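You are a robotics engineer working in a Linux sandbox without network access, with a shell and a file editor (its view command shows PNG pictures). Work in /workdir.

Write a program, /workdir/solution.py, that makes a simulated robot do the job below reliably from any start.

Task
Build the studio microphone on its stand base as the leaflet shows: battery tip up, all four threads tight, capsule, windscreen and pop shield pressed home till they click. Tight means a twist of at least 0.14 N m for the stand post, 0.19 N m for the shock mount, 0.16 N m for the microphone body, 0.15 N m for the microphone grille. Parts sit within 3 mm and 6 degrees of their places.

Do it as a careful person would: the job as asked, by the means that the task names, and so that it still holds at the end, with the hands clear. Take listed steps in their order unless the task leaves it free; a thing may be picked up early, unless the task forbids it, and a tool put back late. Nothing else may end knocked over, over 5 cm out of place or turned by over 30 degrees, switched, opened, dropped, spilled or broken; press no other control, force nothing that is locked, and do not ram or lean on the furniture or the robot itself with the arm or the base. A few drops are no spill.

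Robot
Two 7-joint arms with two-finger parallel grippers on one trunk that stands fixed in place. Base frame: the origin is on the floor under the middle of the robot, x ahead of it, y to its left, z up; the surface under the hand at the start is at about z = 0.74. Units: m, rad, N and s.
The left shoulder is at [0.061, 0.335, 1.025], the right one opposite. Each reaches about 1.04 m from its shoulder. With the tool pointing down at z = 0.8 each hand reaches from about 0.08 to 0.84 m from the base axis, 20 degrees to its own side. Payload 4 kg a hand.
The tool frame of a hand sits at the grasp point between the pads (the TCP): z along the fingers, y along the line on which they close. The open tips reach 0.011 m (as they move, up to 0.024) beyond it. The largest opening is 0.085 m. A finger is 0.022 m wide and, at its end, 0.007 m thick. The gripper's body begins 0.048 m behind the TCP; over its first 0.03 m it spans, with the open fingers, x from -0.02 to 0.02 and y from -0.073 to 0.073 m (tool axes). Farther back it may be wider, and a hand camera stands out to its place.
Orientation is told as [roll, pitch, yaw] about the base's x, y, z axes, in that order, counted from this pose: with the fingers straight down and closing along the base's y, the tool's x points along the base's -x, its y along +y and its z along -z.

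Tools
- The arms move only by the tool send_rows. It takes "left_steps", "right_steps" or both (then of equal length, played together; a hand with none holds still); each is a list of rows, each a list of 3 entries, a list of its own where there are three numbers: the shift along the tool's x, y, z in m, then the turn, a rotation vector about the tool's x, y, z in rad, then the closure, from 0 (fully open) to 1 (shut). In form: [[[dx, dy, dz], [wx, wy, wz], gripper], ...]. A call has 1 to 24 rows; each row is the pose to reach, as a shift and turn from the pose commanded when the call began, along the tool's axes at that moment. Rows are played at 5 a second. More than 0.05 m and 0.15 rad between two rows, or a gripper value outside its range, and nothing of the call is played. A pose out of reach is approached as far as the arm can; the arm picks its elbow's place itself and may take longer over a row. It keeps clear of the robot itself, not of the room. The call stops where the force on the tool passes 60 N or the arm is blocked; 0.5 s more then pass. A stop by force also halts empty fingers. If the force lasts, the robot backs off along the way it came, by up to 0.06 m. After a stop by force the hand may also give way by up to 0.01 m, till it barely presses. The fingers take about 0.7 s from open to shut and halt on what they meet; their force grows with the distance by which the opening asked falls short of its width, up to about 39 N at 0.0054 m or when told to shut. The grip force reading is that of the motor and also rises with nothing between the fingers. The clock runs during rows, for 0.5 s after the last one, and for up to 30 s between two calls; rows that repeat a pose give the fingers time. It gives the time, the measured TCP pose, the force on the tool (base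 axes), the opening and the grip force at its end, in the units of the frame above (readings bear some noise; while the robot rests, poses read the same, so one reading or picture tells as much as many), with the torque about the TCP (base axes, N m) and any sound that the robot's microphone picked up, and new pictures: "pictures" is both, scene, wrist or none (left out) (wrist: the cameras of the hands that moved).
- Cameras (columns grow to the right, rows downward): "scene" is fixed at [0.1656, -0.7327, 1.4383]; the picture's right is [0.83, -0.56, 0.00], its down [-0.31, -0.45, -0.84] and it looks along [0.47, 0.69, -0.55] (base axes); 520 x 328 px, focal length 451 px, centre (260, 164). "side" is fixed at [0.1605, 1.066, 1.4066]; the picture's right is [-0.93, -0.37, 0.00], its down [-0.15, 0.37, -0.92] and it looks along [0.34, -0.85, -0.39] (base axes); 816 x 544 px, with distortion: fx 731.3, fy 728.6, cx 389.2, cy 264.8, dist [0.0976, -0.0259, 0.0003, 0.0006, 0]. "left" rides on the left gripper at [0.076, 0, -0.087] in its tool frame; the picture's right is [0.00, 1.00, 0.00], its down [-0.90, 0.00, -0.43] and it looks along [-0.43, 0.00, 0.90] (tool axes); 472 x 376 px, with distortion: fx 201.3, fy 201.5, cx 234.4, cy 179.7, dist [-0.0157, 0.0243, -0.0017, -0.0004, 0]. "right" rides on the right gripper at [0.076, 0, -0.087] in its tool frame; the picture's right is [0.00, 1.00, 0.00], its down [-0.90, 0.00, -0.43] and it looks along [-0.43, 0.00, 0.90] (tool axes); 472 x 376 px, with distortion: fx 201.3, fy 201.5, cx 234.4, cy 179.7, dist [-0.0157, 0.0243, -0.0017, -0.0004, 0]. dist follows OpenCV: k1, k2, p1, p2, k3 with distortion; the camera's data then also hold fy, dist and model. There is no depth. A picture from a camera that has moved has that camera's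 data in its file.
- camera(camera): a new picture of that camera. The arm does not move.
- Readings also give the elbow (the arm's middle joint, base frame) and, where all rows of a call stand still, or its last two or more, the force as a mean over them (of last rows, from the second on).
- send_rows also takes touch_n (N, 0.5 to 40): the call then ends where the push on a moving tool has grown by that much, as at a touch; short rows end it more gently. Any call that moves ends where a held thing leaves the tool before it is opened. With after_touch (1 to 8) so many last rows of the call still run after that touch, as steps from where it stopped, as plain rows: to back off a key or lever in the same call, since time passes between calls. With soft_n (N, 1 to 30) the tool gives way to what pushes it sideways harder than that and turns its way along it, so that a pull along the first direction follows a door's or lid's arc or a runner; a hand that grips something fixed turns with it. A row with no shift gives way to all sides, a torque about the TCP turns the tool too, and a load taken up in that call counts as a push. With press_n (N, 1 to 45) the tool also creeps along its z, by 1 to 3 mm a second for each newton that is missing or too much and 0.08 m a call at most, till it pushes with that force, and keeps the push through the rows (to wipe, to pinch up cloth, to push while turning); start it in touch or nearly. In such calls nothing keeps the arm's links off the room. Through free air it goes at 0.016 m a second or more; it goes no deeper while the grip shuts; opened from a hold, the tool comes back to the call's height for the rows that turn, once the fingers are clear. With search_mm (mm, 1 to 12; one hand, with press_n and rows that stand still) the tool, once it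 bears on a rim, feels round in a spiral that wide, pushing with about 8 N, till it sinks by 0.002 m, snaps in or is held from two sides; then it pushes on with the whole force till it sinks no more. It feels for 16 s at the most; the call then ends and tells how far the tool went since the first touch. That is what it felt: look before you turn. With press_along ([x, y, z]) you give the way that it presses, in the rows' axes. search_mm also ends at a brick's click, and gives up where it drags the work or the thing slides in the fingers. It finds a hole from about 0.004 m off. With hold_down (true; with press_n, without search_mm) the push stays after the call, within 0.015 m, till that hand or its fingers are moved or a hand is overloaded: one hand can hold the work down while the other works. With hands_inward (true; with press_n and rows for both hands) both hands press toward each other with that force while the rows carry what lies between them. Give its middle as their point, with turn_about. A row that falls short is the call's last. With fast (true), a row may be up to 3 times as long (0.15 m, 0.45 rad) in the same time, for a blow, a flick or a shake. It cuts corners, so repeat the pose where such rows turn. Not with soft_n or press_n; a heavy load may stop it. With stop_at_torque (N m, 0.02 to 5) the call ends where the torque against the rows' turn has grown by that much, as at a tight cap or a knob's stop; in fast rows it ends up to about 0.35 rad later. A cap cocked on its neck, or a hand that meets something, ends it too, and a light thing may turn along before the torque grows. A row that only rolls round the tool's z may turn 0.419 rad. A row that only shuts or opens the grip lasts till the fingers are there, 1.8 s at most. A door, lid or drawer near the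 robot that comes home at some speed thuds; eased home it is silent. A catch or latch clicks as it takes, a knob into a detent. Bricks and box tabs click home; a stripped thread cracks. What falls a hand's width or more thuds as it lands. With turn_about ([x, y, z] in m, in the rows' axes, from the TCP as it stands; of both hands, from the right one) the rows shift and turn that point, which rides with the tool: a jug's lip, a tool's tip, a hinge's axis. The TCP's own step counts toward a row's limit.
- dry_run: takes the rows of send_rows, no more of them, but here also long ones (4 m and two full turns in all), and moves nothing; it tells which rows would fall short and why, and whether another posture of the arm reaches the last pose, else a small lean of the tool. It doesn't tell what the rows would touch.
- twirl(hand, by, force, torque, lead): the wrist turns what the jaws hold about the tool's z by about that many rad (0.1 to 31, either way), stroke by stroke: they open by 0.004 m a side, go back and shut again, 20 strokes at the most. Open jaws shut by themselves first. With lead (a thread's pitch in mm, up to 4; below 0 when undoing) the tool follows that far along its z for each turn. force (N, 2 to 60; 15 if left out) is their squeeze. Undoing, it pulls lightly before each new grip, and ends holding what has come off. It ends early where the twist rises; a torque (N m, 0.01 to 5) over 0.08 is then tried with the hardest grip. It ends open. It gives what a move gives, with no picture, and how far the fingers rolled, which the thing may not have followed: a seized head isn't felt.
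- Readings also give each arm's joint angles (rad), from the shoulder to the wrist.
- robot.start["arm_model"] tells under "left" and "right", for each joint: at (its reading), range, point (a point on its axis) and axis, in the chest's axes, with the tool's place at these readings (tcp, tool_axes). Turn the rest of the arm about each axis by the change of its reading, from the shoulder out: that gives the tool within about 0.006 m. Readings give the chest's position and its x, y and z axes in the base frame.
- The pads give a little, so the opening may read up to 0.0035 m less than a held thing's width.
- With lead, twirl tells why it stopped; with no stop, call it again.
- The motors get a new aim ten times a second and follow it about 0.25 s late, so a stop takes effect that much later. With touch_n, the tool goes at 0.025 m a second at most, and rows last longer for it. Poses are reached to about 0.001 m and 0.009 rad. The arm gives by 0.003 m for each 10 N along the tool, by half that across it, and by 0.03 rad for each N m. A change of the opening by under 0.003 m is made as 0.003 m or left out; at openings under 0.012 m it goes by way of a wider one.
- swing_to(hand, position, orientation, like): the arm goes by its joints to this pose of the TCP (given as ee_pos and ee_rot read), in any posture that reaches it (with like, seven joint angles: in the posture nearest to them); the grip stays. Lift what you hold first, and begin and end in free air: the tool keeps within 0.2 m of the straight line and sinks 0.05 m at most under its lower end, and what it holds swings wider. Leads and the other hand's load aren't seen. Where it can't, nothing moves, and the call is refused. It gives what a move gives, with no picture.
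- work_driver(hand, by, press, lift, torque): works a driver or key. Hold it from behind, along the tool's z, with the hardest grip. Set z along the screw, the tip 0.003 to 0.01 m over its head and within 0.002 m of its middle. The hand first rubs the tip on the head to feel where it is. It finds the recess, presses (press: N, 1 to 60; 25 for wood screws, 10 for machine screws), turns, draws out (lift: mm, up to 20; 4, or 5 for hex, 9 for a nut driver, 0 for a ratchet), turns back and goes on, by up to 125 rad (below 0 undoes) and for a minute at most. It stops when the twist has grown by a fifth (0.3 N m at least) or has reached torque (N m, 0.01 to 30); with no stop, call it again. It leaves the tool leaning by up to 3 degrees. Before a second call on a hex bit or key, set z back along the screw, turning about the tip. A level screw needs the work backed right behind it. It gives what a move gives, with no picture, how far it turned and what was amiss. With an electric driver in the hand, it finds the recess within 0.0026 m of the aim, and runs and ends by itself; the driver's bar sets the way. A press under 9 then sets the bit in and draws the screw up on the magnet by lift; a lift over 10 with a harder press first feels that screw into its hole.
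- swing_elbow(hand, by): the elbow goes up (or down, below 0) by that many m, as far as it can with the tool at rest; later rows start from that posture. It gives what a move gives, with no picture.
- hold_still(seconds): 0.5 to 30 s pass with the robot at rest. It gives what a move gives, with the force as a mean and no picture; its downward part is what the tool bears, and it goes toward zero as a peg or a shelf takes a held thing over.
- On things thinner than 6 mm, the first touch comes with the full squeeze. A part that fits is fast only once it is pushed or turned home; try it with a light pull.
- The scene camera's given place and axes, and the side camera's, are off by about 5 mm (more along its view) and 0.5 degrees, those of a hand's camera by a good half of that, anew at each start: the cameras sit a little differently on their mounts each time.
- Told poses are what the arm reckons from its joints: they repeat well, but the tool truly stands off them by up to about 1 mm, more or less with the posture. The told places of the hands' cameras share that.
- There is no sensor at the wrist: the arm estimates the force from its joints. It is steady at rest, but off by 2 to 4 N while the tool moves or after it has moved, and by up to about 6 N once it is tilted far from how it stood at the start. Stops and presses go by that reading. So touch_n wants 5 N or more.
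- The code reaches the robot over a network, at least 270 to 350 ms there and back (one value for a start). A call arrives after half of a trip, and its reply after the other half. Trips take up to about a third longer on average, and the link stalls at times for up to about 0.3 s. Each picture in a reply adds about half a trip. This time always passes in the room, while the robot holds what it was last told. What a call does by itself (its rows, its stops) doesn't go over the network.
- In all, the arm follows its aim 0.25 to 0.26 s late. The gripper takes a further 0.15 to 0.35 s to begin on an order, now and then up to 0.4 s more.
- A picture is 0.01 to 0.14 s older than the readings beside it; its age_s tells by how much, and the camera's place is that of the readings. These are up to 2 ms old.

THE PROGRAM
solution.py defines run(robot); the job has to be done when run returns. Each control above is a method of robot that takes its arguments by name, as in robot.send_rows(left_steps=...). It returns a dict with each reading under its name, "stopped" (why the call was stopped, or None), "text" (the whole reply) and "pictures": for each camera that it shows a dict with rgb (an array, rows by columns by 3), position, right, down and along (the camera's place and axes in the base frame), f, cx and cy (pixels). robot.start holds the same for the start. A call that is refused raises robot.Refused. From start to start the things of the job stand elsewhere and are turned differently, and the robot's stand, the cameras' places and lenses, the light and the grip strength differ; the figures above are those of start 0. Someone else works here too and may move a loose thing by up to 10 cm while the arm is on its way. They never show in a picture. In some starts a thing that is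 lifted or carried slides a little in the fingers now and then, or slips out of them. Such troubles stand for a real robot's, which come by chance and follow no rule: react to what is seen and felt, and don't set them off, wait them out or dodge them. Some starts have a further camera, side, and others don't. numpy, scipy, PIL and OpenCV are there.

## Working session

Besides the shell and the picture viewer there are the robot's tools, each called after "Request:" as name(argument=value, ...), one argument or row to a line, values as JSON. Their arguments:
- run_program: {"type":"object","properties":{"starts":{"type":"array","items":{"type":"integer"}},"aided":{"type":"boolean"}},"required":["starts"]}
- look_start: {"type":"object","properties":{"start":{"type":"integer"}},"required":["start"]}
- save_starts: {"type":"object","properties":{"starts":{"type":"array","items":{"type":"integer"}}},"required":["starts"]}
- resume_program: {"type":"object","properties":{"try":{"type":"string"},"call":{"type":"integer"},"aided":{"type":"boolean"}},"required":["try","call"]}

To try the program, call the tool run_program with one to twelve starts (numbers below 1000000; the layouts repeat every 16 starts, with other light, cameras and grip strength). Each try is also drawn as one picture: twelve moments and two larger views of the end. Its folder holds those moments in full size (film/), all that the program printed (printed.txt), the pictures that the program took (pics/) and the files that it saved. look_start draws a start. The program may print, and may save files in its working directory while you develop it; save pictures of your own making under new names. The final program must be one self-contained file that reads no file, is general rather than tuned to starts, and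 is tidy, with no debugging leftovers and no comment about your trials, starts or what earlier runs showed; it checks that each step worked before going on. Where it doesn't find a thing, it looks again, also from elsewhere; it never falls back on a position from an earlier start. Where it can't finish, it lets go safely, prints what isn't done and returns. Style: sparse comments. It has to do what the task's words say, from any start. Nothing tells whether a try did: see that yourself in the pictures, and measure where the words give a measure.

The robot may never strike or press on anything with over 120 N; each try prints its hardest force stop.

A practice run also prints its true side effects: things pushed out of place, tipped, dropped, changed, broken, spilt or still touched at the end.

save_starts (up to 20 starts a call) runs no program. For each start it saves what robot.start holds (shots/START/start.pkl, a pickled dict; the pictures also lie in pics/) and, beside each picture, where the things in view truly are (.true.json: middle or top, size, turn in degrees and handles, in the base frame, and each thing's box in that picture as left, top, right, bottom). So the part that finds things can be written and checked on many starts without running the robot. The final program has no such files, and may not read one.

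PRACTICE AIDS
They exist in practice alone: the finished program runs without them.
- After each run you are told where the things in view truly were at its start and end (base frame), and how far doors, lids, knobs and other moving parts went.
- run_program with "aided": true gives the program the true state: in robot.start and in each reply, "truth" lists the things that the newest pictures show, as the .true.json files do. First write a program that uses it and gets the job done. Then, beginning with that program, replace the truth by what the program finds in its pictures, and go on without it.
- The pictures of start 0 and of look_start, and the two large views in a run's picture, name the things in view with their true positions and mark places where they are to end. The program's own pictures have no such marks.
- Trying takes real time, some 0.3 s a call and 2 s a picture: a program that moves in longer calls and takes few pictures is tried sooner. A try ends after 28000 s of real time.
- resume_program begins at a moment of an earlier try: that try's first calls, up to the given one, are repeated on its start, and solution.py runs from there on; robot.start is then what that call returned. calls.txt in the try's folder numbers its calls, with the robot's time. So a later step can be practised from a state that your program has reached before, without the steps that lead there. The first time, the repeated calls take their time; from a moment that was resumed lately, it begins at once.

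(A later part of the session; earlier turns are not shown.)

View /tmp/m0.png

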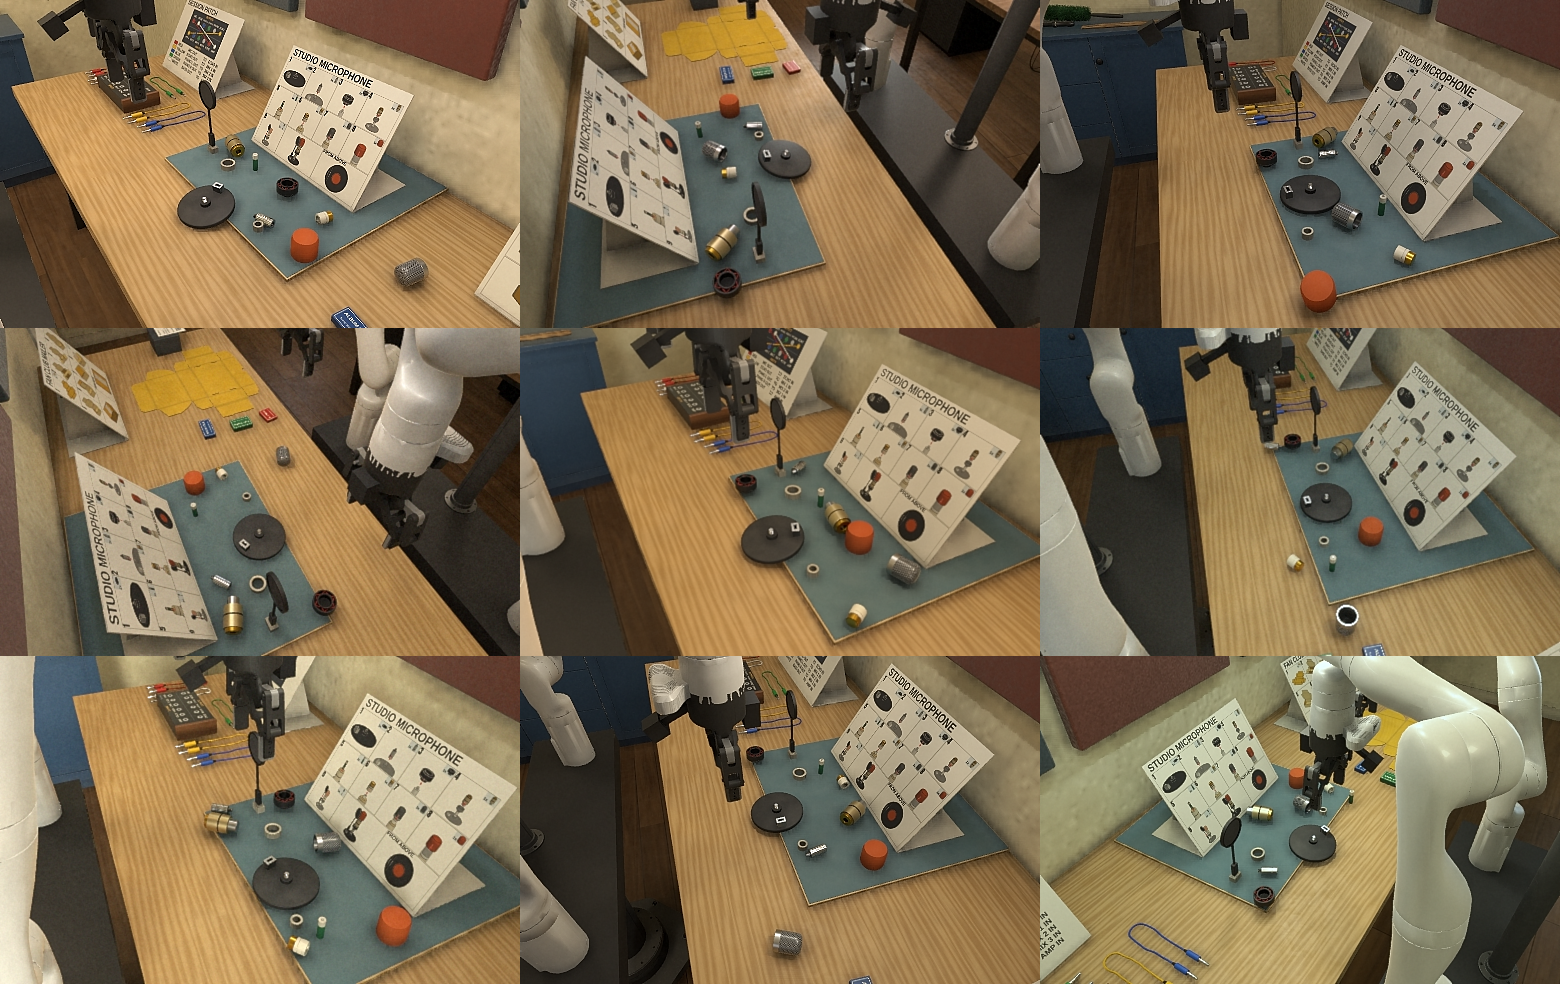

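View /tmp/m1.png

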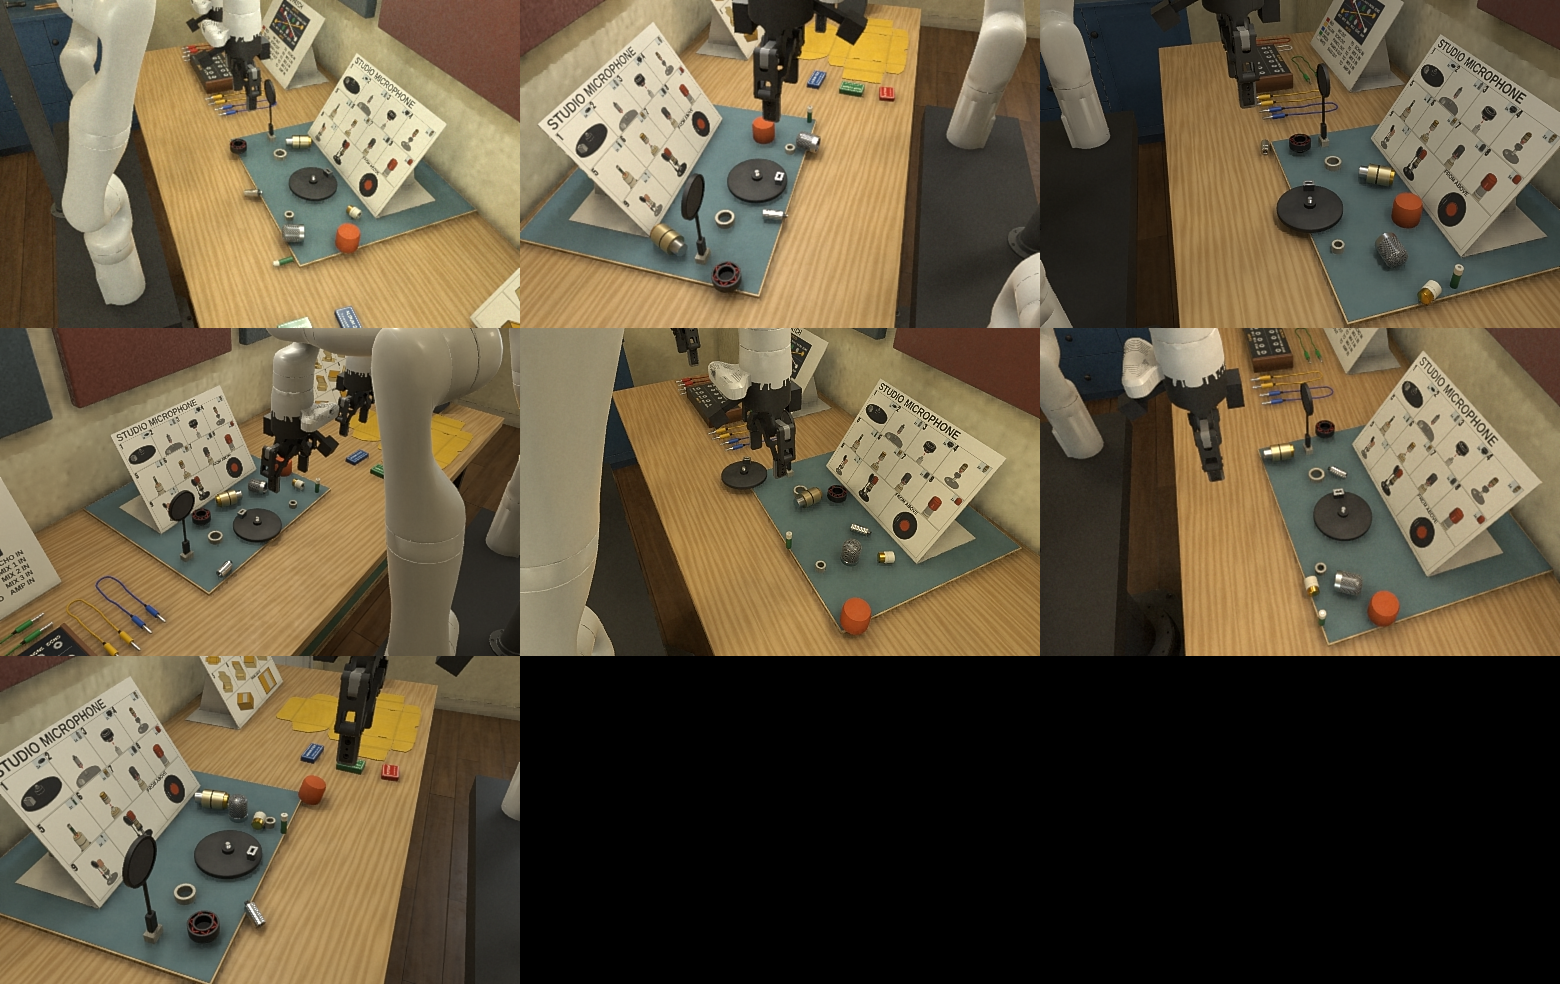

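```bash
cd /workdir; python3 -c "
import json,glob,os
A={}
for s in range(16):
    th={}
    for f in glob.glob(f'shots/{s}/pics/*.true.json'):
        for t in json.load(open(f))['things']: th[t['name']]=t
    A[s]=th
names=sorted({n for s in A for n in A[s]})
print(names)
for n in ['stand base','stand post','shock mount','microphone body','microphone battery','microphone capsule','microphone grille','foam windscreen','pop shield']:
    print(n)
    for s in range(16):
        t=A[s].get(n)
        if t: print('  ',s,t['centre'],t['yaw'],t['tilt'],t['foot_top_z'])
        else: print('  ',s,None)
for s in A:
    for n,t in A[s].items():
        if 'size' not in t: print(s,t)
import pickle
for s in range(16):
    d=pickle.load(open(f'shots/{s}/start.pkl','rb'))
    print(s,d['left_ee_pos'],d['right_ee_pos'],d['chest position'],{c:(p['rgb'].shape[:2],p['f']) for c,p in d['pictures'].items()})
"

```

```text
['album', 'blue patch lead', 'blue plug', 'foam windscreen', 'microphone battery', 'microphone body', 'microphone capsule', 'microphone grille', 'plectrum tin', 'pop shield', 'shock mount', 'stand base', 'stand post', 'tuner box', 'yellow plug']
stand base
   0 [0.546, 0.045, 0.766] 112.0 9 [0.736, 0.797]
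   1 [0.439, -0.067, 0.766] 90.0 10 [0.736, 0.796]
   2 [0.635, -0.015, 0.77] -90.0 0 [0.752, 0.788]
   3 [0.524, -0.137, 0.77] 110.0 0 [0.752, 0.788]
   4 [0.507, 0.076, 0.768] 67.0 8 [0.738, 0.798]
   5 [0.534, 0.026, 0.77] -90.0 0 [0.752, 0.788]
   6 [0.517, -0.128, 0.77] -164.0 0 [0.752, 0.788]
   7 [0.579, -0.103, 0.768] -4.0 4 [0.745, 0.791]
   8 [0.506, -0.111, 0.768] -11.0 7 [0.74, 0.795]
   9 [0.615, -0.172, 0.77] 102.0 0 [0.752, 0.788]
   10 [0.535, -0.015, 0.77] -89.0 0 [0.752, 0.788]
   11 [0.532, -0.114, 0.77] 166.0 0 [0.752, 0.788]
   12 [0.619, 0.064, 0.77] 97.0 0 [0.752, 0.788]
   13 [0.519, 0.185, 0.767] 147.0 3 [0.744, 0.791]
   14 [0.685, -0.068, 0.77] 176.0 0 [0.752, 0.788]
   15 [0.644, 0.076, 0.77] -89.0 0 [0.752, 0.788]
stand post
   0 [0.628, -0.08, 0.763] -160.0 90 [0.751, 0.775]
   1 [0.487, -0.21, 0.763] -105.0 90 [0.75, 0.776]
   2 [0.736, 0.133, 0.763] -93.0 90 [0.75, 0.776]
   3 [0.664, -0.06, 0.763] -143.0 90 [0.75, 0.776]
   4 [0.692, 0.286, 0.763] -63.0 90 [0.75, 0.776]
   5 [0.45, 0.295, 0.763] -114.0 90 [0.75, 0.776]
   6 [0.476, 0.155, 0.763] -126.0 90 [0.75, 0.776]
   7 [0.629, -0.262, 0.763] 99.0 90 [0.75, 0.776]
   8 [0.556, 0.05, 0.763] -60.0 90 [0.75, 0.776]
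   9 [0.444, -0.146, 0.758] 147.0 73 [0.739, 0.776]
   10 [0.464, 0.078, 0.763] -83.0 90 [0.75, 0.776]
   11 [0.494, 0.153, 0.751] 168.0 90 [0.738, 0.764]
   12 [0.569, 0.246, 0.763] -171.0 90 [0.75, 0.776]
   13 [0.69, -0.17, 0.763] 36.0 90 [0.75, 0.776]
   14 [0.709, 0.066, 0.763] -136.0 90 [0.75, 0.776]
   15 [0.539, 0.201, 0.758] 150.0 72 [0.739, 0.777]
shock mount
   0 [0.741, -0.021, 0.769] -29.0 0 [0.752, 0.786]
   1 [0.656, 0.231, 0.769] -46.0 0 [0.752, 0.786]
   2 [0.571, 0.149, 0.769] -117.0 0 [0.752, 0.786]
   3 [0.469, 0.096, 0.769] 177.0 0 [0.752, 0.786]
   4 [0.535, 0.274, 0.769] 18.0 0 [0.752, 0.786]
   5 [0.51, 0.289, 0.769] -91.0 0 [0.752, 0.786]
   6 [0.63, 0.119, 0.769] 65.0 0 [0.752, 0.786]
   7 [0.584, 0.136, 0.769] 48.0 0 [0.752, 0.786]
   8 [0.509, 0.134, 0.769] -43.0 0 [0.752, 0.786]
   9 [0.466, 0.059, 0.769] -168.0 0 [0.752, 0.786]
   10 [0.507, 0.253, 0.769] -22.0 0 [0.752, 0.786]
   11 [0.574, 0.109, 0.769] 38.0 0 [0.752, 0.786]
   12 [0.754, 0.153, 0.769] -51.0 0 [0.752, 0.786]
   13 [0.707, -0.034, 0.769] -95.0 0 [0.752, 0.786]
   14 [0.717, 0.216, 0.769] 85.0 0 [0.752, 0.786]
   15 [0.602, 0.271, 0.769] 9.0 0 [0.752, 0.786]
microphone body
   0 [0.74, 0.228, 0.774] -103.0 91 [0.751, 0.797]
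   1 [0.644, 0.14, 0.774] 38.0 91 [0.751, 0.797]
   2 [0.756, 0.207, 0.774] -149.0 91 [0.751, 0.797]
   3 [0.668, 0.032, 0.774] 67.0 91 [0.751, 0.797]
   4 [0.662, 0.058, 0.774] -100.0 91 [0.751, 0.797]
   5 [0.642, 0.21, 0.774] 36.0 91 [0.751, 0.797]
   6 [0.453, 0.088, 0.774] -132.0 90 [0.749, 0.799]
   7 [0.768, -0.178, 0.774] -150.0 91 [0.751, 0.797]
   8 [0.704, -0.123, 0.774] -161.0 91 [0.751, 0.797]
   9 [0.651, 0.013, 0.774] -19.0 91 [0.751, 0.797]
   10 [0.645, 0.207, 0.774] -24.0 91 [0.751, 0.797]
   11 [0.704, -0.063, 0.774] -31.0 91 [0.751, 0.797]
   12 [0.755, 0.037, 0.774] 64.0 91 [0.751, 0.797]
   13 [0.624, -0.012, 0.774] 7.0 91 [0.751, 0.797]
   14 [0.573, 0.158, 0.774] 0.0 91 [0.751, 0.797]
   15 [0.75, -0.069, 0.774] -170.0 91 [0.751, 0.797]
microphone battery
   0 [0.737, 0.115, 0.777] -111.0 0 [0.752, 0.802]
   1 [0.634, -0.224, 0.777] -107.0 0 [0.752, 0.802]
   2 [0.761, -0.122, 0.777] -109.0 0 [0.752, 0.802]
   3 [0.652, -0.279, 0.777] -73.0 0 [0.752, 0.802]
   4 [0.665, 0.13, 0.777] -170.0 0 [0.752, 0.802]
   5 [0.482, -0.175, 0.777] 98.0 0 [0.752, 0.802]
   6 [0.52, -0.268, 0.777] 16.0 0 [0.752, 0.802]
   7 [0.753, 0.016, 0.777] 77.0 0 [0.752, 0.802]
   8 [0.503, -0.351, 0.765] 132.0 0 [0.74, 0.79]
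   9 [0.43, -0.393, 0.747] 90.0 90 [0.737, 0.757]
   10 [0.47, -0.278, 0.777] 0.0 0 [0.752, 0.802]
   11 [0.718, -0.37, 0.777] 80.0 0 [0.752, 0.802]
   12 [0.586, -0.187, 0.777] 127.0 0 [0.752, 0.802]
   13 [0.503, -0.125, 0.777] -17.0 0 [0.752, 0.802]
   14 [0.57, -0.305, 0.777] -24.0 0 [0.752, 0.802]
   15 [0.562, -0.039, 0.777] -6.0 0 [0.752, 0.802]
microphone capsule
   0 [0.745, -0.155, 0.765] 79.0 90 [0.749, 0.781]
   1 [0.59, -0.054, 0.765] -100.0 90 [0.749, 0.781]
   2 [0.74, -0.258, 0.765] -145.0 90 [0.749, 0.781]
   3 [0.534, -0.382, 0.765] -171.0 90 [0.749, 0.781]
   4 [0.543, -0.181, 0.765] -61.0 90 [0.749, 0.781]
   5 [0.406, -0.135, 0.753] -148.0 90 [0.735, 0.772]
   6 [0.469, -0.278, 0.765] -142.0 90 [0.749, 0.781]
   7 [0.793, -0.053, 0.765] 1.0 90 [0.749, 0.781]
   8 [0.59, -0.355, 0.765] -118.0 90 [0.749, 0.781]
   9 [0.665, -0.32, 0.765] -158.0 90 [0.749, 0.781]
   10 [0.592, -0.317, 0.753] -86.0 90 [0.735, 0.772]
   11 [0.662, -0.379, 0.765] 118.0 90 [0.749, 0.781]
   12 [0.646, -0.168, 0.765] 90.0 90 [0.749, 0.781]
   13 [0.687, -0.269, 0.765] -115.0 90 [0.749, 0.781]
   14 [0.569, -0.231, 0.765] -180.0 90 [0.749, 0.781]
   15 [0.622, -0.042, 0.765] -174.0 90 [0.752, 0.779]
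microphone grille
   0 [0.776, -0.377, 0.762] 82.0 91 [0.732, 0.792]
   1 [0.611, -0.134, 0.774] 131.0 89 [0.752, 0.795]
   2 [0.677, -0.126, 0.774] -56.0 89 [0.752, 0.795]
   3 [0.332, -0.364, 0.762] -21.0 91 [0.731, 0.793]
   4 [0.689, -0.14, 0.774] 110.0 89 [0.752, 0.795]
   5 [0.466, -0.309, 0.768] -93.0 180 [0.74, 0.796]
   6 [0.65, -0.065, 0.774] 165.0 89 [0.752, 0.795]
   7 [0.494, -0.459, 0.762] 63.0 91 [0.732, 0.792]
   8 [0.616, -0.232, 0.774] 170.0 89 [0.752, 0.795]
   9 [0.479, -0.337, 0.774] -113.0 91 [0.746, 0.802]
   10 [0.451, -0.169, 0.773] -179.0 88 [0.75, 0.796]
   11 [0.638, -0.283, 0.774] 93.0 89 [0.752, 0.795]
   12 [0.731, -0.066, 0.774] -162.0 89 [0.752, 0.795]
   13 [0.614, -0.226, 0.78] -93.0 0 [0.752, 0.808]
   14 [0.644, -0.245, 0.774] 154.0 89 [0.752, 0.795]
   15 [0.676, -0.054, 0.78] -89.0 0 [0.752, 0.808]
foam windscreen
   0 [0.643, -0.208, 0.779] -98.0 0 [0.752, 0.807]
   1 [0.532, -0.301, 0.779] -5.0 0 [0.752, 0.807]
   2 [0.556, -0.292, 0.776] -7.0 20 [0.736, 0.815]
   3 [0.621, -0.371, 0.779] -112.0 0 [0.752, 0.807]
   4 [0.664, -0.025, 0.779] -136.0 0 [0.752, 0.807]
   5 [0.603, -0.111, 0.779] 18.0 0 [0.752, 0.807]
   6 [0.646, -0.316, 0.779] 28.0 0 [0.752, 0.807]
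   7 [0.751, -0.321, 0.779] -134.0 0 [0.752, 0.807]
   8 [0.696, -0.33, 0.779] 7.0 0 [0.752, 0.807]
   9 [0.599, -0.404, 0.779] -146.0 0 [0.752, 0.807]
   10 [0.57, -0.18, 0.779] -172.0 0 [0.752, 0.807]
   11 [0.714, -0.192, 0.779] 113.0 0 [0.752, 0.807]
   12 [0.737, -0.207, 0.779] 83.0 0 [0.752, 0.807]
   13 [0.526, -0.364, 0.779] -109.0 0 [0.752, 0.807]
   14 [0.694, -0.314, 0.779] 86.0 0 [0.752, 0.807]
   15 [0.541, -0.194, 0.774] -117.0 15 [0.737, 0.811]
pop shield
   0 [0.687, 0.265, 0.861] -89.0 2 [0.752, 0.97]
   1 [0.576, 0.184, 0.861] -91.0 2 [0.752, 0.97]
   2 [0.673, 0.213, 0.861] -90.0 2 [0.752, 0.97]
   3 [0.593, 0.082, 0.861] -91.0 2 [0.752, 0.97]
   4 [0.642, 0.299, 0.861] -93.0 2 [0.752, 0.97]
   5 [0.571, 0.254, 0.861] -90.0 2 [0.752, 0.97]
   6 [0.561, 0.13, 0.861] -87.0 2 [0.752, 0.97]
   7 [0.695, 0.119, 0.861] -90.0 2 [0.752, 0.97]
   8 [0.616, 0.111, 0.861] -87.0 2 [0.752, 0.97]
   9 [0.584, 0.085, 0.861] -90.0 2 [0.752, 0.97]
   10 [0.569, 0.213, 0.861] -89.0 2 [0.752, 0.97]
   11 [0.637, 0.12, 0.861] -90.0 2 [0.752, 0.97]
   12 [0.676, 0.278, 0.861] -89.0 2 [0.752, 0.97]
   13 [0.639, 0.131, 0.861] -93.0 2 [0.752, 0.97]
   14 [0.653, 0.165, 0.861] -85.0 2 [0.752, 0.97]
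   15 [0.678, 0.304, 0.861] -89.0 2 [0.752, 0.97]
2 {'name': 'blue patch lead', 'centre': [0.724, 0.417, 0.743], 'corners': [[0.64, 0.397, 0.747], [0.792, 0.401, 0.742], [0.791, 0.432, 0.742], [0.64, 0.437, 0.747]], 'top_z': 0.747, 'box': [285, 196, 312, 245]}
9 {'name': 'blue patch lead', 'centre': [0.624, 0.317, 0.743], 'corners': [[0.54, 0.297, 0.747], [0.692, 0.301, 0.742], [0.691, 0.332, 0.742], [0.54, 0.337, 0.747]], 'top_z': 0.747, 'box': [311, 171, 345, 226]}
11 {'name': 'blue patch lead', 'centre': [0.674, 0.317, 0.743], 'corners': [[0.59, 0.297, 0.747], [0.742, 0.301, 0.742], [0.741, 0.332, 0.742], [0.59, 0.337, 0.747]], 'top_z': 0.747, 'box': [279, 200, 307, 249]}
0 [0.4184, 0.1888, 1.1542] [0.3622, -0.1021, 1.1677] [0.0, 0.0002, 1.0248] {'scene': ((328, 520), 450.6), 'right': ((376, 472), 201.3), 'left': ((376, 472), 201.3), 'side': ((544, 816), 731.3)}
1 [0.4336, 0.1531, 1.1275] [0.4701, -0.273, 1.0755] [-0.0, 0.0001, 1.0248] {'scene': ((328, 520), 376.2), 'right': ((376, 472), 201.3), 'left': ((376, 472), 201.3), 'side': ((544, 816), 731.3)}
2 [0.4808, 0.2532, 1.0702] [0.4461, -0.1126, 1.0695] [-0.0001, -0.0, 1.0249] {'scene': ((328, 520), 396.6), 'right': ((376, 472), 201.3), 'left': ((376, 472), 201.3), 'side': ((544, 816), 731.3)}
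3 [0.4476, 0.1066, 1.1172] [0.367, -0.2779, 1.1517] [-0.0001, 0.0002, 1.025] {'scene': ((328, 520), 358.2), 'right': ((376, 472), 201.3), 'left': ((376, 472), 201.3), 'side': ((544, 816), 647.2)}
4 [0.3761, 0.2645, 1.166] [0.3677, -0.0759, 1.1522] [0.0001, -0.0, 1.0247] {'scene': ((328, 520), 431.8), 'right': ((376, 472), 201.3), 'left': ((376, 472), 201.3), 'side': ((544, 816), 731.3)}
5 [0.3931, 0.2391, 1.1387] [0.3564, -0.1201, 1.156] [0.0001, 0.0001, 1.0247] {'scene': ((328, 520), 376.2), 'right': ((376, 472), 201.3), 'left': ((376, 472), 201.3), 'side': ((544, 816), 731.3)}
6 [0.4114, 0.2059, 1.1544] [0.4256, -0.1749, 1.1452] [-0.0001, -0.0001, 1.0247] {'scene': ((328, 520), 450.6), 'right': ((376, 472), 201.3), 'left': ((376, 472), 201.3), 'side': ((544, 816), 716.9)}
7 [0.4556, 0.0611, 1.1355] [0.4351, -0.3255, 1.1099] [-0.0001, -0.0001, 1.0248] {'scene': ((328, 520), 372.6), 'right': ((376, 472), 201.3), 'left': ((376, 472), 201.3), 'side': ((544, 816), 658.7)}
8 [0.3629, 0.0987, 1.1594] [0.461, -0.2881, 1.1036] [0.0002, -0.0001, 1.0248] {'scene': ((328, 520), 450.6), 'right': ((376, 472), 201.3), 'left': ((376, 472), 201.3), 'side': ((544, 816), 731.3)}
9 [0.4497, 0.0957, 1.0674] [0.4008, -0.2249, 1.1245] [-0.0001, 0.0002, 1.0247] {'scene': ((328, 520), 450.6), 'right': ((376, 472), 201.3), 'left': ((376, 472), 201.3), 'side': ((544, 816), 731.3)}
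10 [0.4176, 0.1912, 1.1466] [0.4278, -0.1686, 1.0979] [0.0001, 0.0001, 1.0248] {'scene': ((328, 520), 421.8), 'right': ((376, 472), 201.3), 'left': ((376, 472), 201.3), 'side': ((544, 816), 731.3)}
11 [0.4262, 0.1735, 1.0682] [0.3968, -0.2328, 1.1213] [-0.0, 0.0, 1.025] {'scene': ((328, 520), 443.7), 'right': ((376, 472), 201.3), 'left': ((376, 472), 201.3), 'side': ((544, 816), 731.3)}
12 [0.4092, 0.2097, 1.0977] [0.4471, -0.1051, 1.0703] [0.0001, -0.0, 1.0247] {'scene': ((328, 520), 450.6), 'right': ((376, 472), 201.3), 'left': ((376, 472), 201.3), 'side': ((544, 816), 731.3)}
13 [0.4098, 0.2077, 1.135] [0.424, -0.18, 1.0883] [0.0, -0.0, 1.0248] {'scene': ((328, 520), 367.1), 'right': ((376, 472), 201.3), 'left': ((376, 472), 201.3), 'side': ((544, 816), 669.4)}
14 [0.4279, 0.1692, 1.1535] [0.4291, -0.1648, 1.1355] [-0.0, 0.0002, 1.0247] {'scene': ((328, 520), 410.0), 'right': ((376, 472), 201.3), 'left': ((376, 472), 201.3), 'side': ((544, 816), 696.3)}
15 [0.4027, 0.2226, 1.1469] [0.435, -0.1485, 1.1298] [0.0001, -0.0001, 1.0248] {'scene': ((328, 520), 448.8), 'right': ((376, 472), 201.3), 'left': ((376, 472), 201.3), 'side': ((544, 816), 695.9)}
```

```bash
mkdir -p /workdir/dev && cd /workdir && cat > dev/xlib.py <<'EOF'
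import numpy as np, json, math
from scipy.spatial.transform import Rotation as Rot
from PIL import Image
R0=np.diag([-1.,1,-1])
def rpy2R(r): return Rot.from_euler('xyz',r).as_matrix()@R0
def R2rpy(R): return Rot.from_matrix(R@R0).as_euler('xyz')
def rv(v): return Rot.from_rotvec(v).as_matrix()
def unit(v): v=np.asarray(v,float); return v/np.linalg.norm(v)
def frame(z,x):
    z=unit(z); x=np.asarray(x,float); x=unit(x-z*(x@z)); return np.c_[x,np.cross(z,x),z]
def down(yaw=0): return rpy2R([0,0,yaw])
CAMP=np.array([0.076,0,-0.087]); CAMA=unit([-0.43,0,0.903])
class X:
    def __init__(s,robot):
        s.r=robot; s.last=robot.start; s.truth={}; s.grip={}
        for h in('left','right'): s.grip[h]=0. if robot.start[h+'_finger_gap']>0.08 else 1.
        s.note(robot.start)
    def note(s,o,show=False):
        s.last=o
        for t in o.get('truth',[]) or []: s.truth[t['name']]=t
        if o.get('stopped'): print('STOPPED',o['stopped'])
        if show: s.show(o)
        return o
    def show(s,o):
        print(' | '.join(l for l in o['text'].split('\n') if not any(k in l for k in('joint angles','elbow:','chest'))))
    def pose(s,h): return np.array(s.last[h+'_ee_pos']),rpy2R(s.last[h+'_ee_rot'])
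    def move(s,h,p=None,R=None,g=None,step=0.045,rstep=0.14,show=False,**kw):
        p0,Ra=s.pose(h)
        p=p0 if p is None else np.array(p,float); R=Ra if R is None else R
        if g is not None: s.grip[h]=g
        while True:
            p0,Ra=s.pose(h)
            d=Ra.T@(p-p0); w=Rot.from_matrix(Ra.T@R).as_rotvec()
            n=max(1,math.ceil(np.linalg.norm(d)/step),math.ceil(np.linalg.norm(w)/rstep))
            rows=[[(d*(i+1)/n).tolist(),(w*(i+1)/n).tolist(),s.grip[h]] for i in range(min(n,24))]
            o=s.note(s.r.send_rows(**{h+'_steps':rows},**kw),show)
            if n<=24 or o['stopped']: return o
    def rows(s,h,rows,show=True,**kw):
        s.grip[h]=rows[-1][2]
        return s.note(s.r.send_rows(**{h+'_steps':rows},**kw),show)
    def setgrip(s,h,g,show=False):
        return s.rows(h,[[[0,0,0],[0,0,0],g]],show)
    def swing(s,h,p,R,**kw):
        return s.note(s.r.swing_to(hand=h,position=list(map(float,p)),orientation=R2rpy(R).tolist(),**kw))
    def cam(s,c):
        o=s.note(s.r.camera(camera=c)); return o['pictures'][c]
    def lookpose(s,target,dirn,dist,xhint):
        C=frame(dirn,xhint); Ct=frame(CAMA,[1,0,0]); R=C@Ct.T
        return np.array(target)-unit(dirn)*dist-R@CAMP,R
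EOF
cat > solution.py <<'EOF'
import sys; sys.path.insert(0,'/workdir/dev')
from xlib import *
def run(robot):
    x=X(robot)
    print([k for k in robot.start]); print(robot.start['truth'][0])
    T=x.truth
    # leaflet
    for y in (0.08,-0.06):
        p,R=x.lookpose([0.86,y,0.85],[1,0,-0.6],0.2,[0,0,1])
        x.move('left',p,rpy2R([0,0,0])@rv([0,0,0]) if False else None) if False else None
    p,R=x.lookpose([0.86,0.03,0.85],[1,0,-0.9],0.27,[-1,0,-1])
    print(p,R2rpy(R))
    x.move('right',[0.4,-0.3,1.1])
    x.move('left',p,R,show=True); x.cam('left')
    x.move('left',[0.45,0.3,1.1],down())
    for n in ['stand base','stand post','microphone capsule','microphone grille','shock mount']:
        c=np.array(T[n]['centre'])
        x.move('right',c+[0,0,0.15],down())
        x.move('right',c+[0,0,0.055],down(),show=True); x.cam('right')
        x.move('right',c+[0,0,0.15],down())
EOF
```

```text
(no output)
```

Request:
run_program(
  starts=[0],
  aided=true,
)

```text
start 0: the program crashed; ended at 6 s after 3 calls; force stops 0; side effects: none; picture: runs/002_start0/film.png
truly, at the start (base frame, m): stand base middle [0.546, 0.045, 0.766], turned 112.0 degrees; microphone battery middle [0.737, 0.115, 0.777], turned -111.0 degrees; stand post middle [0.628, -0.08, 0.763], turned -160.0 degrees; shock mount middle [0.741, -0.021, 0.769], turned -29.0 degrees; microphone body middle [0.74, 0.228, 0.774], turned -103.0 degrees; microphone capsule middle [0.745, -0.155, 0.765], turned 79.0 degrees; microphone grille middle [0.776, -0.377, 0.762], turned 82.0 degrees; foam windscreen middle [0.643, -0.208, 0.779], turned -98.0 degrees; pop shield middle [0.687, 0.265, 0.861], turned -89.0 degrees
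truly, at the end (base frame, m): stand base middle [0.546, 0.045, 0.766], turned 112.0 degrees; microphone battery middle [0.737, 0.115, 0.777], turned -111.0 degrees; stand post middle [0.628, -0.08, 0.763], turned -160.0 degrees; shock mount middle [0.741, -0.021, 0.769], turned -29.0 degrees; microphone body middle [0.74, 0.228, 0.774], turned -103.0 degrees; microphone capsule middle [0.745, -0.155, 0.765], turned 79.0 degrees; microphone grille middle [0.776, -0.377, 0.762], turned 82.0 degrees; foam windscreen middle [0.643, -0.208, 0.779], turned -98.0 degrees; pop shield middle [0.687, 0.265, 0.861], turned -89.0 degrees; leaflet middle [0.913, 0.041, 0.885], turned -89.0 degrees; microphone board middle [0.829, 0.04, 0.754], turned -89.0 degrees; plectrum tin middle [0.378, -0.38, 0.748], turned -84.0 degrees; tuner box middle [0.483, -0.378, 0.749], turned -3.0 degrees; mailer left inner wall middle [0.463, -0.476, 0.741], turned to 0.0 degrees (shut 90.0, open 0.0); album middle [0.598, -0.405, 0.748], turned -95.0 degrees; mailer left wall top middle [0.463, -0.51, 0.741], turned to 0.0 degrees (shut 90.0, open 0.0)
truly, parts that move: mailer left inner wall turns from 90 (shut) to 0 (open) degrees: 0 at the start, 0 to 0 on the way, 0 at the end; mailer left wall top turns from 90 (shut) to 0 (open) degrees: 0 at the start, 0 to 0 on the way, 0 at the end; mailer left front ear turns from 90 (shut) to 0 (open) degrees: -0 at the start, -0 to -0 on the way, -0 at the end; mailer left outer wall turns from 90 (shut) to 0 (open) degrees: 0 at the start, 0 to 0 on the way, 0 at the end
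['stopped', 'text', 'time_s', 'left_ee_pos', 'left_ee_rot', 'left_ft_force', 'left_ft_torque', 'left_finger_gap', 'left_finger_force', 'left_joint angles', 'left_elbow', 'right_ee_pos', 'right_ee_rot', 'right_ft_force', 'right_ft_torque', 'right_finger_gap', 'right_finger_force', 'right_joint angles', 'right_elbow', 'chest position', 'chest axes', 'truth', 'pictures', 'arm_model']
{'name': 'stand base', 'centre': [0.546, 0.045, 0.766], 'size': [0.14, 0.14, 0.036], 'yaw': 112.0, 'tilt': 9, 'foot_top_z': [0.736, 0.797]}
[0.76286311 0.03       0.97941624] [ 0.         -0.39356202  0.        ]
time_s: 5.6 | left_ee_pos: [0.7629, 0.0307, 0.9805] | left_ee_rot: [-0.004, -0.393, 0.0] | left_ft_force: [1.1, -0.8, 1.7] | left_ft_torque: [0.27, 0.17, 0.03] | left_finger_gap: 0.0853 | left_finger_force: 0.1 | right_ee_pos: [0.4, -0.2999, 1.1001] | right_ee_rot: [0.0, 0.0, 0.0] | right_ft_force: [0.3, -1.0, 0.1] | right_ft_torque: [0.08, -0.03, -0.1] | right_finger_gap: 0.0853 | right_finger_force: 0.0 | left joints allow a turn about the tool's z of: [0.524, -5.934]
Traceback (most recent call last):
  File "solution.py", line 15, in run
    x.move('left',[0.45,0.3,1.1],down())
    ~~~~~~^^^^^^^^^^^^^^^^^^^^^^^^^^^^^^
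  File "/workdir/dev/xlib.py", line 28, in move
    p0,Ra=s.pose(h)
          ~~~~~~^^^
  File "/workdir/dev/xlib.py", line 26, in pose
    def pose(s,h): return np.array(s.last[h+'_ee_pos']),rpy2R(s.last[h+'_ee_rot'])
                                   ~~~~~~^^^^^^^^^^^^^
KeyError: 'left_ee_pos'
```

```bash
cd /workdir; ls -R runs | head -40; cat runs/002_start0/calls.txt; sed -i 's/        s.last=o$/        s.last={**s.last,**o}/' dev/xlib.py; sed -i "s/^    print(\[k for k.*//" solution.py
```

```text
runs:
002_start0

runs/002_start0:
calls.txt
film
film.png
pics
printed.txt
solution.py

runs/002_start0/film:
00_0s.png
01_0s.png
02_0s.png
03_6s.png
04_6s.png
05_6s.png
06_6s.png
07_6s.png
08_6s.png
09_6s.png
10_6s.png
11_6s.png

runs/002_start0/pics:
000_left.json
000_left.png
000_right.json
000_right.png
000_scene.json
000_scene.png
000_side.json
000_side.png
004_left.json
004_left.png
1 2.0 s send_rows
2 5.6 s send_rows
3 5.9 s camera
```

Request:
run_program(
  starts=[0],
  aided=true,
)

```text
start 0: the program ran to its end; ended at 44 s after 24 calls; force stops 0; side effects: none; picture: runs/003_start0/film.png
truly, at the start (base frame, m): stand base middle [0.546, 0.045, 0.766], turned 112.0 degrees; microphone battery middle [0.737, 0.115, 0.777], turned -111.0 degrees; stand post middle [0.628, -0.08, 0.763], turned -160.0 degrees; shock mount middle [0.741, -0.021, 0.769], turned -29.0 degrees; microphone body middle [0.74, 0.228, 0.774], turned -103.0 degrees; microphone capsule middle [0.745, -0.155, 0.765], turned 79.0 degrees; microphone grille middle [0.776, -0.377, 0.762], turned 82.0 degrees; foam windscreen middle [0.643, -0.208, 0.779], turned -98.0 degrees; pop shield middle [0.687, 0.265, 0.861], turned -89.0 degrees
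truly, at the end (base frame, m): stand base middle [0.546, 0.045, 0.766], turned 112.0 degrees; microphone battery middle [0.737, 0.115, 0.777], turned -111.0 degrees; stand post middle [0.628, -0.08, 0.763], turned -160.0 degrees; shock mount middle [0.741, -0.021, 0.769], turned -29.0 degrees; microphone body middle [0.74, 0.228, 0.774], turned -103.0 degrees; microphone capsule middle [0.745, -0.155, 0.765], turned 79.0 degrees; microphone grille middle [0.776, -0.377, 0.762], turned 82.0 degrees; foam windscreen middle [0.643, -0.208, 0.779], turned -98.0 degrees; pop shield middle [0.687, 0.265, 0.861], turned -89.0 degrees; microphone board middle [0.829, 0.04, 0.754], turned -89.0 degrees; leaflet middle [0.913, 0.041, 0.885], turned -89.0 degrees; album middle [0.598, -0.405, 0.748], turned -95.0 degrees; tuner box middle [0.483, -0.378, 0.749], turned -3.0 degrees; blue plug middle [0.604, 0.497, 0.747], turned -90.0 degrees
truly, parts that move: mailer left inner wall turns from 90 (shut) to 0 (open) degrees: 0 at the start, 0 to 0 on the way, 0 at the end; mailer left wall top turns from 90 (shut) to 0 (open) degrees: 0 at the start, 0 to 0 on the way, 0 at the end; mailer left front ear turns from 90 (shut) to 0 (open) degrees: -0 at the start, -0 to -0 on the way, -0 at the end; mailer left outer wall turns from 90 (shut) to 0 (open) degrees: 0 at the start, 0 to 0 on the way, 0 at the end; mailer left lid wing turns from 90 (shut) to 0 (open) degrees: 0 at the start, 0 to 0 on the way, 0 at the end; mailer left back ear turns from 90 (shut) to 0 (open) degrees: 0 at the start, 0 to 0 on the way, 0 at the end; mailer tuck flap turns from 90 (shut) to 0 (open) degrees: -0 at the start, -0 to -0 on the way, -0 at the end; mailer lid turns from 90 (shut) to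 0 (open) degrees: -0 at the start, -0 to -0 on the way, -0 at the end
 0.002, 0.002] | left_ft_force: [1.3, -0.1, -0.3] | left_ft_torque: [-0.01, 0.17, 0.12] | left_finger_gap: 0.0853 | left_finger_force: 0.1 | right_ee_pos: [0.5467, 0.0453, 0.821] | right_ee_rot: [-0.002, 0.0, 0.002] | right_ft_force: [1.7, -1.4, 0.4] | right_ft_torque: [0.25, 0.29, -0.1] | right_finger_gap: 0.0853 | right_finger_force: 0.2 | right joints allow a turn about the tool's z of: [6.109, -1.047]
time_s: 18.5 | left_ee_pos: [0.4493, 0.2989, 1.1003] | left_ee_rot: [0.005, 0.002, 0.002] | left_ft_force: [1.4, 0.1, 0.2] | left_ft_torque: [0.06, 0.2, 0.06] | left_finger_gap: 0.0853 | left_finger_force: 0.0 | right_ee_pos: [0.6281, -0.0816, 0.8186] | right_ee_rot: [-0.003, 0.001, -0.002] | right_ft_force: [0.2, -0.7, 0.2] | right_ft_torque: [-0.03, 0.07, -0.07] | right_finger_gap: 0.0853 | right_finger_force: 0.1 | right joints allow a turn about the tool's z of: [6.283, -0.698]
time_s: 24.1 | left_ee_pos: [0.4494, 0.2989, 1.1003] | left_ee_rot: [0.005, 0.002, 0.002] | left_ft_force: [1.5, 0.2, 0.9] | left_ft_torque: [0.03, 0.22, 0.08] | left_finger_gap: 0.0853 | left_finger_force: 0.0 | right_ee_pos: [0.7448, -0.155, 0.8197] | right_ee_rot: [-0.003, 0.003, -0.002] | right_ft_force: [1.5, -2.0, 0.3] | right_ft_torque: [0.31, 0.15, -0.18] | right_finger_gap: 0.0853 | right_finger_force: 0.1 | right joints allow a turn about the tool's z of: [6.109, -0.175]
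time_s: 31.6 | left_ee_pos: [0.4494, 0.2987, 1.1004] | left_ee_rot: [0.005, 0.002, 0.002] | left_ft_force: [1.5, 0.3, 0.9] | left_ft_torque: [-0.01, 0.18, 0.09] | left_finger_gap: 0.0853 | left_finger_force: 0.0 | right_ee_pos: [0.7752, -0.3761, 0.8176] | right_ee_rot: [0.003, 0.002, -0.005] | right_ft_force: [2.4, 0.1, 2.0] | right_ft_torque: [-0.06, 0.48, -0.14] | right_finger_gap: 0.0853 | right_finger_force: 0.0 | right joints allow a turn about the tool's z of: [6.109, 0.0]
time_s: 41.6 | left_ee_pos: [0.4495, 0.2987, 1.1003] | left_ee_rot: [0.005, 0.002, 0.002] | left_ft_force: [1.6, 0.2, 1.3] | left_ft_torque: [-0.04, 0.18, 0.13] | left_finger_gap: 0.0853 | left_finger_force: 0.1 | right_ee_pos: [0.7463, -0.1023, 0.8713] | right_ee_rot: [0.005, -0.014, -0.002] | right_ft_force: [1.8, -1.5, 0.3] | right_ft_torque: [0.21, 0.3, -0.11] | right_finger_gap: 0.0853 | right_finger_force: 0.0 | right hand out of reach, approached as far as the arm can: row 2 (row 2: joint 4 at its end (1 is at the shoulder); short by 0.019 m and 0.0 rad) | right joints allow a turn about the tool's z of: [5.76, -0.349]
```

```bash
cd /workdir; ls runs/003_start0/pics; cat > dev/mont.py <<'EOF'
import sys
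from PIL import Image, ImageDraw
# usage: mont.py out cols scale [crop l,t,r,b] files
out,cols,sc=sys.argv[1],int(sys.argv[2]),float(sys.argv[3]); a=sys.argv[4:]; crop=None
if ',' in a[0]: crop=tuple(map(int,a[0].split(','))); a=a[1:]
ims=[Image.open(f).convert('RGB') for f in a]
if crop: ims=[i.crop(crop) for i in ims]
ims=[i.resize((int(i.width*sc),int(i.height*sc)),Image.BICUBIC) for i in ims]
w=max(i.width for i in ims);h=max(i.height for i in ims)
W=Image.new('RGB',(w*cols,h*((len(ims)+cols-1)//cols)))
for k,i in enumerate(ims):
    ImageDraw.Draw(i).text((2,2),'/'.join(a[k].split('/')[-3::2])[:-4],fill=(255,255,0))
    W.paste(i,((k%cols)*w,(k//cols)*h))
W.save(out)
EOF
python3 -c "
from PIL import Image
im=Image.open('runs/003_start0/pics/004_left.png').rotate(180); im.resize((1416,1128),Image.LANCZOS).save('/tmp/a.png')"
python3 dev/mont.py /tmp/b.png 3 1.2 $(ls runs/003_start0/pics/0*_right.png | tail -n +2)
```

```text
000_left.json
000_left.png
000_right.json
000_right.png
000_scene.json
000_scene.png
000_side.json
000_side.png
004_left.json
004_left.png
009_right.json
009_right.png
014_right.json
014_right.png
019_right.json
019_right.png
024_right.json
024_right.png
029_right.json
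029_right.png
```

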